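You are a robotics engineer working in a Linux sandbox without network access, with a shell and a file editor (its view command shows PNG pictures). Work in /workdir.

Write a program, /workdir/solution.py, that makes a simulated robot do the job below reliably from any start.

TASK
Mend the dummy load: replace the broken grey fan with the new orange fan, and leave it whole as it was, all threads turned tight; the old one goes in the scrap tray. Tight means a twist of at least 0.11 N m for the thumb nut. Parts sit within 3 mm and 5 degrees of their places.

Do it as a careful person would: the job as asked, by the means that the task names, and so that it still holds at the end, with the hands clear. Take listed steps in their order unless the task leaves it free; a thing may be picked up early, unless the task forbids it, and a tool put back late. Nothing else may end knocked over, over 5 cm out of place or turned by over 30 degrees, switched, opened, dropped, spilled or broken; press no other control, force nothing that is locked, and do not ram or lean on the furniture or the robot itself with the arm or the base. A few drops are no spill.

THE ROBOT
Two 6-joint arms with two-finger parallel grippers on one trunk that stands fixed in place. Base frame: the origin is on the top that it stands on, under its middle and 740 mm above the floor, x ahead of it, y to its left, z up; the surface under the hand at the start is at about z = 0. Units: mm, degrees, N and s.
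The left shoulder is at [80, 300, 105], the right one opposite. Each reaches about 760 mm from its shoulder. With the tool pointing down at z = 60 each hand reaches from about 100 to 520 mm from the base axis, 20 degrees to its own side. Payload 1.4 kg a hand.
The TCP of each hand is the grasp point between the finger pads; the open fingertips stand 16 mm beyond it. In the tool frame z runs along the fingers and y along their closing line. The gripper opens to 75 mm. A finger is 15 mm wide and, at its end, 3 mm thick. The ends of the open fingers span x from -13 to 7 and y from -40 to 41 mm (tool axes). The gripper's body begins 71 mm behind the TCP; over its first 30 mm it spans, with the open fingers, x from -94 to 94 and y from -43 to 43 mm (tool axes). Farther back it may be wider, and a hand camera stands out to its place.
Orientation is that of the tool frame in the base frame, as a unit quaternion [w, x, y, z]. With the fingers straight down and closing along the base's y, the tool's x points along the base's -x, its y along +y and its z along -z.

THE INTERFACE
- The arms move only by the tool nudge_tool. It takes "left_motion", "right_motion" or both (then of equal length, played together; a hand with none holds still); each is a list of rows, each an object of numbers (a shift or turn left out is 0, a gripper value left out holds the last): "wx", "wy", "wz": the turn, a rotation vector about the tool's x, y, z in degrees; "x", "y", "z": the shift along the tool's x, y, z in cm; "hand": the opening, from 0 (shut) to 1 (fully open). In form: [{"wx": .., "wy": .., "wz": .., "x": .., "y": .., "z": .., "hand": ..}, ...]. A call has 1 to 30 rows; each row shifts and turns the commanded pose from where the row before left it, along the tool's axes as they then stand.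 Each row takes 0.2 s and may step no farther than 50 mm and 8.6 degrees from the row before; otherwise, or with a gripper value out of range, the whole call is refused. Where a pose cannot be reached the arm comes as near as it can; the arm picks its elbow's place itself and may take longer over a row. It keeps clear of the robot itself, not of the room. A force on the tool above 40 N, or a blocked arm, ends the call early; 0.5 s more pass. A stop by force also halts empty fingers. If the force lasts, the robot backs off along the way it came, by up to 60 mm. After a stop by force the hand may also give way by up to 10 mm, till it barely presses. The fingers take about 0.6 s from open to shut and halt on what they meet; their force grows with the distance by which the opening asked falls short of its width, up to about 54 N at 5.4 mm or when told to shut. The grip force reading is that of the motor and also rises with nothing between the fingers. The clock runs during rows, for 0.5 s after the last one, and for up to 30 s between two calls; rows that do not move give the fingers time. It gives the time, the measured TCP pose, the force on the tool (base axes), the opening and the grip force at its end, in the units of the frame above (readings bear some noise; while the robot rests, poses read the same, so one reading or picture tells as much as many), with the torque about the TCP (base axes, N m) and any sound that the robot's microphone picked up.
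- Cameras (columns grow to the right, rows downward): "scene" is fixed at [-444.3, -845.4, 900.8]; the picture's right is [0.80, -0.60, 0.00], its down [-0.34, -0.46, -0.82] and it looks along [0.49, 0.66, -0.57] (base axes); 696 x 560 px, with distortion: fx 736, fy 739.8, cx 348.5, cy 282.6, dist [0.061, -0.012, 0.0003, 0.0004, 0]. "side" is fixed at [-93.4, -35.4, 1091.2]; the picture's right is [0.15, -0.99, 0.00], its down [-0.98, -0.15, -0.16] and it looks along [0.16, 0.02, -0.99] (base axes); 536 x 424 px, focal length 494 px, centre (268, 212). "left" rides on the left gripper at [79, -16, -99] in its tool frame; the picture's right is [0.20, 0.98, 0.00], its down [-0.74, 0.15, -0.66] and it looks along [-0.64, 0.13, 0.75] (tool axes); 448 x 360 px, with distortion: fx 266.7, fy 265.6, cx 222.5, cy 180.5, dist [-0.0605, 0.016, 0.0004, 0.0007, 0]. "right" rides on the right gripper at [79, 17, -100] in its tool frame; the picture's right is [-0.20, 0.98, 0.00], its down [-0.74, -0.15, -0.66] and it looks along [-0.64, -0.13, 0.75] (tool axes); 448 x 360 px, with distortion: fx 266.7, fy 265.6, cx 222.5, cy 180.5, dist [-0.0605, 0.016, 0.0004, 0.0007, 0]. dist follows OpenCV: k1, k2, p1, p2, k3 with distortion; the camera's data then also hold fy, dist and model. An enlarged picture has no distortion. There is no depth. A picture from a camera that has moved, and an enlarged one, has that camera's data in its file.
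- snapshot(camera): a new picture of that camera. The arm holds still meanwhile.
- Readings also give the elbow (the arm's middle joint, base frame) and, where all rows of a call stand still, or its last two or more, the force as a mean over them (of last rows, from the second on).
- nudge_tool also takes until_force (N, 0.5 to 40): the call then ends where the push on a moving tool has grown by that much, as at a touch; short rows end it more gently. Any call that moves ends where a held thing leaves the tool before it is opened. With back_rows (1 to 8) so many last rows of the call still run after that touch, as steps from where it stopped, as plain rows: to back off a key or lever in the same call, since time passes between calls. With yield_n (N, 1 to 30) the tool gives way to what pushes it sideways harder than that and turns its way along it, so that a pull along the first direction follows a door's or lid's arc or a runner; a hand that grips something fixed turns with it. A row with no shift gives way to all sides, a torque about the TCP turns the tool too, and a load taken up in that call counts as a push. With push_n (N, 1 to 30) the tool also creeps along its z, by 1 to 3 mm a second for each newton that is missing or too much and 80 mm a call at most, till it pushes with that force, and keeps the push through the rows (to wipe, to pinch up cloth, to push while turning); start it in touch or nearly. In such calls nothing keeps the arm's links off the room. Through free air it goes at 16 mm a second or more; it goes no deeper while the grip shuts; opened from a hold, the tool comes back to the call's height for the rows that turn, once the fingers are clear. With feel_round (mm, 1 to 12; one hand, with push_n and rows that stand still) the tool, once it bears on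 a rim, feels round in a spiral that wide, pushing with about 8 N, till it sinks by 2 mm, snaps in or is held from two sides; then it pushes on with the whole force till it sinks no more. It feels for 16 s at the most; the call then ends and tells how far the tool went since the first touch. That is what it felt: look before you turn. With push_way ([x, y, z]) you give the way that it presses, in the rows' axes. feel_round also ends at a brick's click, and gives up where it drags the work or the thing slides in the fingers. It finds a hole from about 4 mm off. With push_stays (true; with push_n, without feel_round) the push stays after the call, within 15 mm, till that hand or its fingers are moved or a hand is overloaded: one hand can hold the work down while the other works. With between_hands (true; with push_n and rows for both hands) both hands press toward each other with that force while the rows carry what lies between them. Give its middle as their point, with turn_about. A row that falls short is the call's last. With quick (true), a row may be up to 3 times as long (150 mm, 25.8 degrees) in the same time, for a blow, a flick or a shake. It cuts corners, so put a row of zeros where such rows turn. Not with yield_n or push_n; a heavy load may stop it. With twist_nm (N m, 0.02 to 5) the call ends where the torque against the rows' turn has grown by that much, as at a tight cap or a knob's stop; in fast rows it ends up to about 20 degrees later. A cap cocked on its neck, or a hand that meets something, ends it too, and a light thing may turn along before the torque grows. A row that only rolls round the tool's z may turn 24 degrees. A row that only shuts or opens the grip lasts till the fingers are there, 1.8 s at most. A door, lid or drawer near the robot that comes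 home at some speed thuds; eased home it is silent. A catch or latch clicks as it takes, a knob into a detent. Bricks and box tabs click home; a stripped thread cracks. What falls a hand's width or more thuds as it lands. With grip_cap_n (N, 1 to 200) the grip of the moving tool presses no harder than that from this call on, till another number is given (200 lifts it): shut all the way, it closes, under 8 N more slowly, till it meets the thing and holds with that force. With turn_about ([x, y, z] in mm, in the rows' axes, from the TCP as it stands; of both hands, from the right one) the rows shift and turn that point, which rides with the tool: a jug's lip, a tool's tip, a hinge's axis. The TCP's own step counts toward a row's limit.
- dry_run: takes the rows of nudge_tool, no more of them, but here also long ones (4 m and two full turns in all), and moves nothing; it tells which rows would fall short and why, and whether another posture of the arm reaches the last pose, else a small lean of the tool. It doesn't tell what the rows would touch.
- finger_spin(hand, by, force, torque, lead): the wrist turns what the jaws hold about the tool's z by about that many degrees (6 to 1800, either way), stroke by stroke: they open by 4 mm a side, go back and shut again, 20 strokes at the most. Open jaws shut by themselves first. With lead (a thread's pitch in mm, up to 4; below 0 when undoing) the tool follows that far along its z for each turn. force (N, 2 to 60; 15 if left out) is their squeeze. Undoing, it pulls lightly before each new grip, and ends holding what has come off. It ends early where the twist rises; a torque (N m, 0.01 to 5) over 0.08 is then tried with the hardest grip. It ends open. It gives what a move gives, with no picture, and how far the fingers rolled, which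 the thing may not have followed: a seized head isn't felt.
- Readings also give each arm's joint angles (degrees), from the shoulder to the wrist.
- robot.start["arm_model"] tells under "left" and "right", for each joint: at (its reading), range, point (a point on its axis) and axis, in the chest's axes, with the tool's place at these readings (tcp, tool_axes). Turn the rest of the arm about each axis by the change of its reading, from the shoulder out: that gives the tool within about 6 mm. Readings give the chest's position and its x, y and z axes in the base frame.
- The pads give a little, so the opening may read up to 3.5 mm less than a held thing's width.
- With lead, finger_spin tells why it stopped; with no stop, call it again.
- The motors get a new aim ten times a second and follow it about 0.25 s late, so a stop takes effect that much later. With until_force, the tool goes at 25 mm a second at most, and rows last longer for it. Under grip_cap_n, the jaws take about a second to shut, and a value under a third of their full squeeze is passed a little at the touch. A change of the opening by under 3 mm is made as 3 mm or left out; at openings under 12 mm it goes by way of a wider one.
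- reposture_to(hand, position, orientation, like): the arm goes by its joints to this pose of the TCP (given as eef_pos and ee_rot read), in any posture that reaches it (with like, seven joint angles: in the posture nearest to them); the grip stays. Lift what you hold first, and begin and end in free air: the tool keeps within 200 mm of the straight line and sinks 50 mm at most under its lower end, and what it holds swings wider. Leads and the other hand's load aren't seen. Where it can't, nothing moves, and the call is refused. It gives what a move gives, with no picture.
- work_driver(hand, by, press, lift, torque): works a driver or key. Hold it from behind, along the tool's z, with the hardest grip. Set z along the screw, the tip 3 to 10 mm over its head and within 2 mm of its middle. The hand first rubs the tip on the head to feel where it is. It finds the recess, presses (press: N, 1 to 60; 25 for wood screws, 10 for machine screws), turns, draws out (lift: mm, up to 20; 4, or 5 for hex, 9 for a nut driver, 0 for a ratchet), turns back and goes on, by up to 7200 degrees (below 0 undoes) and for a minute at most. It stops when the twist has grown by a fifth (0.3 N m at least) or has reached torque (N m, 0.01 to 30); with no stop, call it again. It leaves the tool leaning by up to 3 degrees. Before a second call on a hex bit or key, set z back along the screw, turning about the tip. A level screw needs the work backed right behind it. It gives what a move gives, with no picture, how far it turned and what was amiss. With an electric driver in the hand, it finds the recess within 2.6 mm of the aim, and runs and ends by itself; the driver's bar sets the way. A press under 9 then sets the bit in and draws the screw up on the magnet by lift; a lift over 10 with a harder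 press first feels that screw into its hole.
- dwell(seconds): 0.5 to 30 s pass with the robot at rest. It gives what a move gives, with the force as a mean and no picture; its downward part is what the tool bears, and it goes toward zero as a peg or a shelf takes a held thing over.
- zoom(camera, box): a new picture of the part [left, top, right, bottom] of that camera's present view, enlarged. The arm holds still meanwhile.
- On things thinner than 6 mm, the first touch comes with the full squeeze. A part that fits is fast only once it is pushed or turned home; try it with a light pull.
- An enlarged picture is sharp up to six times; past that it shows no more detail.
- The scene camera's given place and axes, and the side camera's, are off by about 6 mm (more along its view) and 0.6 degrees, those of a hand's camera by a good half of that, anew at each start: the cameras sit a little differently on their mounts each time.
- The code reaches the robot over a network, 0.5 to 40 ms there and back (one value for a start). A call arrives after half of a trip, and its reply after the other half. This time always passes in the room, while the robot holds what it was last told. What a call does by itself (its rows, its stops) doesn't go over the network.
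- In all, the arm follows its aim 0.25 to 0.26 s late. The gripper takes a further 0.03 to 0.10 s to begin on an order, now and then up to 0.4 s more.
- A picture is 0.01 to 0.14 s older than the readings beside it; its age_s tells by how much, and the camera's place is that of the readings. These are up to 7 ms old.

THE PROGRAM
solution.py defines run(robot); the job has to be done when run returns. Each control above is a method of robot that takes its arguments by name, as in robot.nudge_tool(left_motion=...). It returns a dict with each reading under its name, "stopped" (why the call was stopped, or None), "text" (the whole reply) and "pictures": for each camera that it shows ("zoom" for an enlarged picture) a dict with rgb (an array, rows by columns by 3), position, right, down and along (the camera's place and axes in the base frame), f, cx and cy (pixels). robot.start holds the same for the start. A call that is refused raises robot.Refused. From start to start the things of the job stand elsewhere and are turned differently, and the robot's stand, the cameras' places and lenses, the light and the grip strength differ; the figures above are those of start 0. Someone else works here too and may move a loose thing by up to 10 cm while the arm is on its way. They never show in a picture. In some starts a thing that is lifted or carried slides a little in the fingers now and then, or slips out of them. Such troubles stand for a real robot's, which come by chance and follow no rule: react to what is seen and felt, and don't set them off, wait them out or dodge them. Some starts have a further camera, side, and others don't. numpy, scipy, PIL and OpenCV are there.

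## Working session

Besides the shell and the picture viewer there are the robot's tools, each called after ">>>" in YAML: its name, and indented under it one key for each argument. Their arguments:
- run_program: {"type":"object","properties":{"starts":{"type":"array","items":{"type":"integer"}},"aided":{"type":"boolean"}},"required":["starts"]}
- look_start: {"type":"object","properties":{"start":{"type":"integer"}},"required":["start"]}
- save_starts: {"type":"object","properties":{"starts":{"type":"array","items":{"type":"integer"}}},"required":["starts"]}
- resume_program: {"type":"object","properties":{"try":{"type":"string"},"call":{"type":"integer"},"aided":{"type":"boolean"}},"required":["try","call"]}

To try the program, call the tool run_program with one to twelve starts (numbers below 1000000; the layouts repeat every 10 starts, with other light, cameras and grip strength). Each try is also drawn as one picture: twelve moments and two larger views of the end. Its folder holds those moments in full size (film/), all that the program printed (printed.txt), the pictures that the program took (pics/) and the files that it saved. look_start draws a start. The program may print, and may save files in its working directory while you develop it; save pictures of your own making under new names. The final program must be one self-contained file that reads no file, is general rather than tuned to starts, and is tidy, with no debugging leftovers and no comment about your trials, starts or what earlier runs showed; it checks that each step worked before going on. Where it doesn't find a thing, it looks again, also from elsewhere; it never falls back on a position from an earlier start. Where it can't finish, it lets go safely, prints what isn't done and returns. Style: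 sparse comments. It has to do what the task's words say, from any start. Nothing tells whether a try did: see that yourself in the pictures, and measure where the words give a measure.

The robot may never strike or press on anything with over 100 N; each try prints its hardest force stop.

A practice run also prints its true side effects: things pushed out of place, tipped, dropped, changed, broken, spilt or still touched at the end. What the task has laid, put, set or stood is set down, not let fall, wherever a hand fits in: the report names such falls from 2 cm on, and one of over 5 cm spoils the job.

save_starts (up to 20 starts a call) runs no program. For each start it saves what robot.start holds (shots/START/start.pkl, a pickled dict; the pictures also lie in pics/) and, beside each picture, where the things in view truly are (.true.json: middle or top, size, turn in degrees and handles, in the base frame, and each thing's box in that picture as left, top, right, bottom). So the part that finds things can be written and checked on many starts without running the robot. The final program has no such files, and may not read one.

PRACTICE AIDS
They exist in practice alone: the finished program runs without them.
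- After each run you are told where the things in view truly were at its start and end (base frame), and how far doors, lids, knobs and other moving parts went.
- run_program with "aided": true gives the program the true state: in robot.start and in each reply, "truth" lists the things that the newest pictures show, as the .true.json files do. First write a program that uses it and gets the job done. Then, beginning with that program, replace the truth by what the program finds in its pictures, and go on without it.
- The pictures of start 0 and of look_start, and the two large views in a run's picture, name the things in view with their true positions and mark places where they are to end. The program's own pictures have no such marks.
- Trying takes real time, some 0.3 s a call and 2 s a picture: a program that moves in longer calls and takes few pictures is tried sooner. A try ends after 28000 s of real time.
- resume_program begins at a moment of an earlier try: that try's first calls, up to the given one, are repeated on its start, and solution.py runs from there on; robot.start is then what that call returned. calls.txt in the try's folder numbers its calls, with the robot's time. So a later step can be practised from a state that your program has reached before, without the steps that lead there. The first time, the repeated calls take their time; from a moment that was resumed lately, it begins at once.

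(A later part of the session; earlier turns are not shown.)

>>> run_program:
  starts: [3,5,18,29,98,15,12,85,87,93,103,107]
  aided: true

```text
start 3: the program ran to its end; ended at 12 s after 4 calls; force stops 0; side effects: none; picture: runs/053_start3/film.png
truly, at the start (base frame, mm): dummy load middle [342.0, 303.0, 41.0], turned -79.0 degrees; new orange fan middle [135.0, 28.0, 13.0], turned 62.0 degrees; white fan guard middle [342.0, 303.0, 81.0], turned -79.0 degrees; thumb nut middle [313.0, 322.0, 88.0], turned -79.0 degrees; thumb nut middle [372.0, 283.0, 88.0], turned -79.0 degrees; broken grey fan middle [339.0, 302.0, 61.0], turned -79.0 degrees; scrap tray top [436.0, 555.0, 4.0], turned -111.0 degrees; fan leaflet middle [534.0, 117.0, 133.0], turned -124.0 degrees; scrap tray middle [436.0, 555.0, 14.0], turned -111.0 degrees
truly, at the end (base frame, mm): dummy load middle [342.0, 303.0, 41.0], turned -79.0 degrees; new orange fan middle [135.0, 28.0, 13.0], turned 62.0 degrees; white fan guard middle [342.0, 303.0, 81.0], turned -79.0 degrees; thumb nut middle [313.0, 322.0, 88.0], turned -79.0 degrees; thumb nut middle [372.0, 283.0, 88.0], turned -79.0 degrees; broken grey fan middle [339.0, 302.0, 61.0], turned -79.0 degrees; scrap tray top [436.0, 555.0, 4.0], turned -111.0 degrees; fan leaflet middle [534.0, 117.0, 133.0], turned -124.0 degrees; scrap tray middle [436.0, 555.0, 14.0], turned -111.0 degrees
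load 12mm 1deg; orange fan 13mm 0deg; tray 12mm -0deg; leaflet 13mm -4deg; spots 38 calls 4

start 5: the program ran to its end; ended at 12 s after 4 calls; force stops 0; side effects: none; picture: runs/053_start5/film.png
truly, at the start (base frame, mm): dummy load middle [338.0, 317.0, 41.0], turned -99.0 degrees; new orange fan middle [212.0, 89.0, 13.0], turned 34.0 degrees; white fan guard middle [338.0, 317.0, 81.0], turned -99.0 degrees; thumb nut middle [318.0, 345.0, 88.0], turned -99.0 degrees; thumb nut middle [359.0, 288.0, 88.0], turned -99.0 degrees; broken grey fan middle [335.0, 317.0, 61.0], turned -99.0 degrees; scrap tray top [491.0, 497.0, 4.0], turned -128.0 degrees; scrap tray middle [491.0, 497.0, 14.0], turned -128.0 degrees; fan leaflet middle [463.0, 39.0, 133.0], turned -153.0 degrees
truly, at the end (base frame, mm): dummy load middle [338.0, 317.0, 41.0], turned -99.0 degrees; new orange fan middle [212.0, 89.0, 13.0], turned 34.0 degrees; white fan guard middle [338.0, 317.0, 81.0], turned -99.0 degrees; thumb nut middle [318.0, 345.0, 88.0], turned -99.0 degrees; thumb nut middle [359.0, 288.0, 88.0], turned -99.0 degrees; broken grey fan middle [335.0, 317.0, 61.0], turned -99.0 degrees; scrap tray top [491.0, 497.0, 4.0], turned -128.0 degrees; scrap tray middle [491.0, 497.0, 14.0], turned -128.0 degrees; fan leaflet middle [463.0, 39.0, 133.0], turned -153.0 degrees
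load 6mm -0deg; orange fan 5mm 0deg; tray 10mm -2deg; leaflet 14mm 0deg; spots 28 calls 4

start 18: the program ran to its end; ended at 38 s after 21 calls; force stops 0; side effects: none; picture: runs/053_start18/film.png
truly, at the start (base frame, mm): dummy load middle [184.0, -133.0, 41.0], turned -45.0 degrees; new orange fan middle [261.0, 52.0, 13.0], turned 66.0 degrees; white fan guard middle [184.0, -133.0, 81.0], turned -45.0 degrees; thumb nut middle [149.0, -133.0, 88.0], turned -45.0 degrees; thumb nut middle [219.0, -133.0, 88.0], turned -45.0 degrees; broken grey fan middle [182.0, -136.0, 61.0], turned -45.0 degrees; scrap tray top [172.0, 184.0, 4.0], turned -89.0 degrees; scrap tray middle [172.0, 184.0, 14.0], turned -89.0 degrees; fan leaflet middle [452.0, -41.0, 133.0], turned -98.0 degrees
truly, at the end (base frame, mm): dummy load middle [184.0, -133.0, 41.0], turned -45.0 degrees; new orange fan middle [261.0, 52.0, 13.0], turned 66.0 degrees; white fan guard middle [184.0, -133.0, 81.0], turned -45.0 degrees; thumb nut middle [149.0, -133.0, 88.0], turned -45.0 degrees; thumb nut middle [219.0, -133.0, 88.0], turned -45.0 degrees; broken grey fan middle [182.0, -136.0, 61.0], turned -45.0 degrees; scrap tray top [172.0, 184.0, 4.0], turned -89.0 degrees; scrap tray middle [172.0, 184.0, 14.0], turned -89.0 degrees; fan leaflet middle [452.0, -41.0, 133.0], turned -98.0 degrees
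load 4mm -0deg; orange fan 23mm 4deg; tray 4mm 2deg; leaflet 7mm 2deg; spots 359 calls 21

start 29: the program ran to its end; ended at 11 s after 3 calls; force stops 0; side effects: none; picture: runs/053_start29/film.png
truly, at the start (base frame, mm): dummy load middle [167.0, 124.0, 41.0], turned -68.0 degrees; new orange fan middle [186.0, -73.0, 13.0], turned 153.0 degrees; white fan guard middle [167.0, 124.0, 81.0], turned -68.0 degrees; thumb nut middle [135.0, 139.0, 88.0], turned -68.0 degrees; thumb nut middle [200.0, 110.0, 88.0], turned -68.0 degrees; broken grey fan middle [164.0, 123.0, 61.0], turned -68.0 degrees; scrap tray top [219.0, 392.0, 4.0], turned -90.0 degrees; scrap tray middle [219.0, 392.0, 14.0], turned -90.0 degrees; fan leaflet middle [463.0, 52.0, 133.0], turned -75.0 degrees
truly, at the end (base frame, mm): dummy load middle [167.0, 124.0, 41.0], turned -68.0 degrees; new orange fan middle [186.0, -73.0, 13.0], turned 153.0 degrees; white fan guard middle [167.0, 124.0, 81.0], turned -68.0 degrees; thumb nut middle [135.0, 139.0, 88.0], turned -68.0 degrees; thumb nut middle [200.0, 110.0, 88.0], turned -68.0 degrees; broken grey fan middle [164.0, 123.0, 61.0], turned -68.0 degrees; scrap tray top [219.0, 392.0, 4.0], turned -90.0 degrees; scrap tray middle [219.0, 392.0, 14.0], turned -90.0 degrees; fan leaflet middle [463.0, 52.0, 133.0], turned -75.0 degrees
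load 9mm -1deg; orange fan 11mm -1deg; tray 6mm -0deg; leaflet 8mm -6deg; spots 312 calls 3

start 98: the program ran to its end; ended at 11 s after 3 calls; force stops 0; side effects: none; picture: runs/053_start98/film.png
truly, at the start (base frame, mm): dummy load middle [184.0, -133.0, 41.0], turned -45.0 degrees; new orange fan middle [261.0, 52.0, 13.0], turned 66.0 degrees; white fan guard middle [184.0, -133.0, 81.0], turned -45.0 degrees; thumb nut middle [149.0, -133.0, 88.0], turned -45.0 degrees; thumb nut middle [219.0, -133.0, 88.0], turned -45.0 degrees; broken grey fan middle [182.0, -136.0, 61.0], turned -45.0 degrees; scrap tray top [172.0, 184.0, 4.0], turned -89.0 degrees; scrap tray middle [172.0, 184.0, 14.0], turned -89.0 degrees; fan leaflet middle [452.0, -41.0, 133.0], turned -98.0 degrees
truly, at the end (base frame, mm): dummy load middle [184.0, -133.0, 41.0], turned -45.0 degrees; new orange fan middle [261.0, 52.0, 13.0], turned 66.0 degrees; white fan guard middle [184.0, -133.0, 81.0], turned -45.0 degrees; thumb nut middle [149.0, -133.0, 88.0], turned -45.0 degrees; thumb nut middle [219.0, -133.0, 88.0], turned -45.0 degrees; broken grey fan middle [182.0, -136.0, 61.0], turned -45.0 degrees; scrap tray top [172.0, 184.0, 4.0], turned -89.0 degrees; scrap tray middle [172.0, 184.0, 14.0], turned -89.0 degrees; fan leaflet middle [452.0, -41.0, 133.0], turned -98.0 degrees
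load 2mm -1deg; orange fan 2mm -1deg; tray 7mm 0deg; leaflet 7mm 0deg; spots 310 calls 3

start 15: the program ran to its end; ended at 10 s after 3 calls; force stops 0; side effects: none; picture: runs/053_start15/film.png
truly, at the start (base frame, mm): dummy load middle [338.0, 317.0, 41.0], turned -99.0 degrees; new orange fan middle [212.0, 89.0, 13.0], turned 34.0 degrees; white fan guard middle [338.0, 317.0, 81.0], turned -99.0 degrees; thumb nut middle [318.0, 345.0, 88.0], turned -99.0 degrees; thumb nut middle [359.0, 288.0, 88.0], turned -99.0 degrees; broken grey fan middle [335.0, 317.0, 61.0], turned -99.0 degrees; scrap tray top [491.0, 497.0, 4.0], turned -128.0 degrees; scrap tray middle [491.0, 497.0, 14.0], turned -128.0 degrees; fan leaflet middle [463.0, 39.0, 133.0], turned -153.0 degrees
truly, at the end (base frame, mm): dummy load middle [338.0, 317.0, 41.0], turned -99.0 degrees; new orange fan middle [212.0, 89.0, 13.0], turned 34.0 degrees; white fan guard middle [338.0, 317.0, 81.0], turned -99.0 degrees; thumb nut middle [318.0, 345.0, 88.0], turned -99.0 degrees; thumb nut middle [359.0, 288.0, 88.0], turned -99.0 degrees; broken grey fan middle [335.0, 317.0, 61.0], turned -99.0 degrees; scrap tray top [491.0, 497.0, 4.0], turned -128.0 degrees; scrap tray middle [491.0, 497.0, 14.0], turned -128.0 degrees; fan leaflet middle [463.0, 39.0, 133.0], turned -153.0 degrees
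load 5mm -0deg; orange fan 4mm -0deg; tray 4mm -0deg; leaflet 4mm 0deg; spots 57 calls 3

start 12: the program ran to its end; ended at 10 s after 3 calls; force stops 0; side effects: none; picture: runs/053_start12/film.png
truly, at the start (base frame, mm): dummy load middle [190.0, 20.0, 41.0], turned 137.0 degrees; new orange fan middle [233.0, 248.0, 13.0], turned 10.0 degrees; white fan guard middle [190.0, 20.0, 81.0], turned 137.0 degrees; thumb nut middle [225.0, 21.0, 88.0], turned 137.0 degrees; thumb nut middle [155.0, 18.0, 88.0], turned 137.0 degrees; broken grey fan middle [192.0, 22.0, 61.0], turned 137.0 degrees; scrap tray top [277.0, -204.0, 4.0], turned 87.0 degrees; scrap tray middle [277.0, -204.0, 14.0], turned 87.0 degrees
truly, at the end (base frame, mm): dummy load middle [190.0, 20.0, 41.0], turned 137.0 degrees; new orange fan middle [233.0, 248.0, 13.0], turned 10.0 degrees; white fan guard middle [190.0, 20.0, 81.0], turned 137.0 degrees; thumb nut middle [225.0, 21.0, 88.0], turned 137.0 degrees; thumb nut middle [155.0, 18.0, 88.0], turned 137.0 degrees; broken grey fan middle [192.0, 22.0, 61.0], turned 137.0 degrees; scrap tray top [277.0, -204.0, 4.0], turned 87.0 degrees; scrap tray middle [277.0, -204.0, 14.0], turned 87.0 degrees
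load 15mm 0deg; orange fan 14mm 0deg; tray 11mm -0deg; leaflet [-185.   30.] spots 158 calls 3

start 85: the program ran to its end; ended at 10 s after 3 calls; force stops 0; side effects: none; picture: runs/053_start85/film.png
truly, at the start (base frame, mm): dummy load middle [338.0, 317.0, 41.0], turned -99.0 degrees; new orange fan middle [212.0, 89.0, 13.0], turned 34.0 degrees; white fan guard middle [338.0, 317.0, 81.0], turned -99.0 degrees; thumb nut middle [318.0, 345.0, 88.0], turned -99.0 degrees; thumb nut middle [359.0, 288.0, 88.0], turned -99.0 degrees; broken grey fan middle [335.0, 317.0, 61.0], turned -99.0 degrees; scrap tray top [491.0, 497.0, 4.0], turned -128.0 degrees; scrap tray middle [491.0, 497.0, 14.0], turned -128.0 degrees; fan leaflet middle [463.0, 39.0, 133.0], turned -153.0 degrees
truly, at the end (base frame, mm): dummy load middle [338.0, 317.0, 41.0], turned -99.0 degrees; new orange fan middle [212.0, 89.0, 13.0], turned 34.0 degrees; white fan guard middle [338.0, 317.0, 81.0], turned -99.0 degrees; thumb nut middle [318.0, 345.0, 88.0], turned -99.0 degrees; thumb nut middle [359.0, 288.0, 88.0], turned -99.0 degrees; broken grey fan middle [335.0, 317.0, 61.0], turned -99.0 degrees; scrap tray top [491.0, 497.0, 4.0], turned -128.0 degrees; scrap tray middle [491.0, 497.0, 14.0], turned -128.0 degrees; fan leaflet middle [463.0, 39.0, 133.0], turned -153.0 degrees
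load 10mm -0deg; orange fan 11mm -0deg; tray 13mm -0deg; leaflet 13mm -2deg; spots 37 calls 3

start 87: the program ran to its end; ended at 11 s after 3 calls; force stops 0; side effects: none; picture: runs/053_start87/film.png
truly, at the start (base frame, mm): dummy load middle [325.0, 254.0, 41.0], turned -112.0 degrees; new orange fan middle [105.0, 78.0, 13.0], turned 112.0 degrees; white fan guard middle [325.0, 254.0, 81.0], turned -112.0 degrees; thumb nut middle [311.0, 286.0, 88.0], turned -112.0 degrees; thumb nut middle [339.0, 221.0, 88.0], turned -112.0 degrees; broken grey fan middle [322.0, 255.0, 61.0], turned -112.0 degrees; scrap tray top [384.0, 493.0, 4.0], turned -167.0 degrees; scrap tray middle [384.0, 493.0, 14.0], turned -167.0 degrees; fan leaflet middle [563.0, 115.0, 133.0], turned -141.0 degrees
truly, at the end (base frame, mm): dummy load middle [325.0, 254.0, 41.0], turned -112.0 degrees; new orange fan middle [105.0, 78.0, 13.0], turned 112.0 degrees; white fan guard middle [325.0, 254.0, 81.0], turned -112.0 degrees; thumb nut middle [311.0, 286.0, 88.0], turned -112.0 degrees; thumb nut middle [339.0, 221.0, 88.0], turned -112.0 degrees; broken grey fan middle [322.0, 255.0, 61.0], turned -112.0 degrees; scrap tray top [384.0, 493.0, 4.0], turned -167.0 degrees; scrap tray middle [384.0, 493.0, 14.0], turned -167.0 degrees; fan leaflet middle [563.0, 115.0, 133.0], turned -141.0 degrees
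load 10mm 0deg; orange fan 9mm 0deg; tray 9mm 0deg; leaflet 25mm 1deg; spots 174 calls 3

start 93: the program ran to its end; ended at 11 s after 4 calls; force stops 0; side effects: none; picture: runs/053_start93/film.png
truly, at the start (base frame, mm): dummy load middle [342.0, 303.0, 41.0], turned -79.0 degrees; new orange fan middle [135.0, 28.0, 13.0], turned 62.0 degrees; white fan guard middle [342.0, 303.0, 81.0], turned -79.0 degrees; thumb nut middle [313.0, 322.0, 88.0], turned -79.0 degrees; thumb nut middle [372.0, 283.0, 88.0], turned -79.0 degrees; broken grey fan middle [339.0, 302.0, 61.0], turned -79.0 degrees; scrap tray top [436.0, 555.0, 4.0], turned -111.0 degrees; fan leaflet middle [534.0, 117.0, 133.0], turned -124.0 degrees; scrap tray middle [436.0, 555.0, 14.0], turned -111.0 degrees
truly, at the end (base frame, mm): dummy load middle [342.0, 303.0, 41.0], turned -79.0 degrees; new orange fan middle [135.0, 28.0, 13.0], turned 62.0 degrees; white fan guard middle [342.0, 303.0, 81.0], turned -79.0 degrees; thumb nut middle [313.0, 322.0, 88.0], turned -79.0 degrees; thumb nut middle [372.0, 283.0, 88.0], turned -79.0 degrees; broken grey fan middle [339.0, 302.0, 61.0], turned -79.0 degrees; scrap tray top [436.0, 555.0, 4.0], turned -111.0 degrees; fan leaflet middle [534.0, 117.0, 133.0], turned -124.0 degrees; scrap tray middle [436.0, 555.0, 14.0], turned -111.0 degrees
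load 10mm 0deg; orange fan 10mm -0deg; tray 9mm -0deg; leaflet 22mm -4deg; spots 47 calls 4

start 103: the program ran to its end; ended at 10 s after 3 calls; force stops 0; side effects: none; picture: runs/053_start103/film.png
truly, at the start (base frame, mm): dummy load middle [342.0, 303.0, 41.0], turned -79.0 degrees; new orange fan middle [135.0, 28.0, 13.0], turned 62.0 degrees; white fan guard middle [342.0, 303.0, 81.0], turned -79.0 degrees; thumb nut middle [313.0, 322.0, 88.0], turned -79.0 degrees; thumb nut middle [372.0, 283.0, 88.0], turned -79.0 degrees; broken grey fan middle [339.0, 302.0, 61.0], turned -79.0 degrees; scrap tray top [436.0, 555.0, 4.0], turned -111.0 degrees; fan leaflet middle [534.0, 117.0, 133.0], turned -124.0 degrees; scrap tray middle [436.0, 555.0, 14.0], turned -111.0 degrees
truly, at the end (base frame, mm): dummy load middle [342.0, 303.0, 41.0], turned -79.0 degrees; new orange fan middle [135.0, 28.0, 13.0], turned 62.0 degrees; white fan guard middle [342.0, 303.0, 81.0], turned -79.0 degrees; thumb nut middle [313.0, 322.0, 88.0], turned -79.0 degrees; thumb nut middle [372.0, 283.0, 88.0], turned -79.0 degrees; broken grey fan middle [339.0, 302.0, 61.0], turned -79.0 degrees; scrap tray top [436.0, 555.0, 4.0], turned -111.0 degrees; fan leaflet middle [534.0, 117.0, 133.0], turned -124.0 degrees; scrap tray middle [436.0, 555.0, 14.0], turned -111.0 degrees
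load 7mm -0deg; orange fan 7mm -0deg; tray 8mm -1deg; leaflet 11mm -5deg; spots 120 calls 3

start 107: the program ran to its end; ended at 10 s after 3 calls; force stops 0; side effects: none; picture: runs/053_start107/film.png
truly, at the start (base frame, mm): dummy load middle [325.0, 254.0, 41.0], turned -112.0 degrees; new orange fan middle [105.0, 78.0, 13.0], turned 112.0 degrees; white fan guard middle [325.0, 254.0, 81.0], turned -112.0 degrees; thumb nut middle [311.0, 286.0, 88.0], turned -112.0 degrees; thumb nut middle [339.0, 221.0, 88.0], turned -112.0 degrees; broken grey fan middle [322.0, 255.0, 61.0], turned -112.0 degrees; scrap tray top [384.0, 493.0, 4.0], turned -167.0 degrees; scrap tray middle [384.0, 493.0, 14.0], turned -167.0 degrees; fan leaflet middle [563.0, 115.0, 133.0], turned -141.0 degrees
truly, at the end (base frame, mm): dummy load middle [325.0, 254.0, 41.0], turned -112.0 degrees; new orange fan middle [105.0, 78.0, 13.0], turned 112.0 degrees; white fan guard middle [325.0, 254.0, 81.0], turned -112.0 degrees; thumb nut middle [311.0, 286.0, 88.0], turned -112.0 degrees; thumb nut middle [339.0, 221.0, 88.0], turned -112.0 degrees; broken grey fan middle [322.0, 255.0, 61.0], turned -112.0 degrees; scrap tray top [384.0, 493.0, 4.0], turned -167.0 degrees; scrap tray middle [384.0, 493.0, 14.0], turned -167.0 degrees; fan leaflet middle [563.0, 115.0, 133.0], turned -141.0 degrees
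load 9mm 1deg; orange fan 9mm 1deg; tray 8mm 1deg; leaflet 16mm -2deg; spots 197 calls 3
```

```bash
cd /workdir; cp dev/final_051.py solution.py; for d in runs/053_*; do echo "$(basename $d): $(tr '\n' ' ' < $d/printed.txt | cut -c1-260)"; done
```

```text
053_start103: load 7mm -0deg; orange fan 7mm -0deg; tray 8mm -1deg; leaflet 11mm -5deg; spots 120 calls 3 
053_start107: load 9mm 1deg; orange fan 9mm 1deg; tray 8mm 1deg; leaflet 16mm -2deg; spots 197 calls 3 
053_start12: load 15mm 0deg; orange fan 14mm 0deg; tray 11mm -0deg; leaflet [-185.   30.] spots 158 calls 3 
053_start15: load 5mm -0deg; orange fan 4mm -0deg; tray 4mm -0deg; leaflet 4mm 0deg; spots 57 calls 3 
053_start18: load 4mm -0deg; orange fan 23mm 4deg; tray 4mm 2deg; leaflet 7mm 2deg; spots 359 calls 21 
053_start29: load 9mm -1deg; orange fan 11mm -1deg; tray 6mm -0deg; leaflet 8mm -6deg; spots 312 calls 3 
053_start3: load 12mm 1deg; orange fan 13mm 0deg; tray 12mm -0deg; leaflet 13mm -4deg; spots 38 calls 4 
053_start5: load 6mm -0deg; orange fan 5mm 0deg; tray 10mm -2deg; leaflet 14mm 0deg; spots 28 calls 4 
053_start85: load 10mm -0deg; orange fan 11mm -0deg; tray 13mm -0deg; leaflet 13mm -2deg; spots 37 calls 3 
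053_start87: load 10mm 0deg; orange fan 9mm 0deg; tray 9mm 0deg; leaflet 25mm 1deg; spots 174 calls 3 
053_start93: load 10mm 0deg; orange fan 10mm -0deg; tray 9mm -0deg; leaflet 22mm -4deg; spots 47 calls 4 
053_start98: load 2mm -1deg; orange fan 2mm -1deg; tray 7mm 0deg; leaflet 7mm 0deg; spots 310 calls 3 
```

```bash
cd /workdir && cmp solution.py dev/final_051.py && echo same && python3 -m py_compile solution.py && echo compiles && wc -l solution.py && grep -nE "open\(|pickle|np\.load|imread|imwrite|truth|\.save\(" solution.py | head -20
```

```text
same
compiles
2183 solution.py
```

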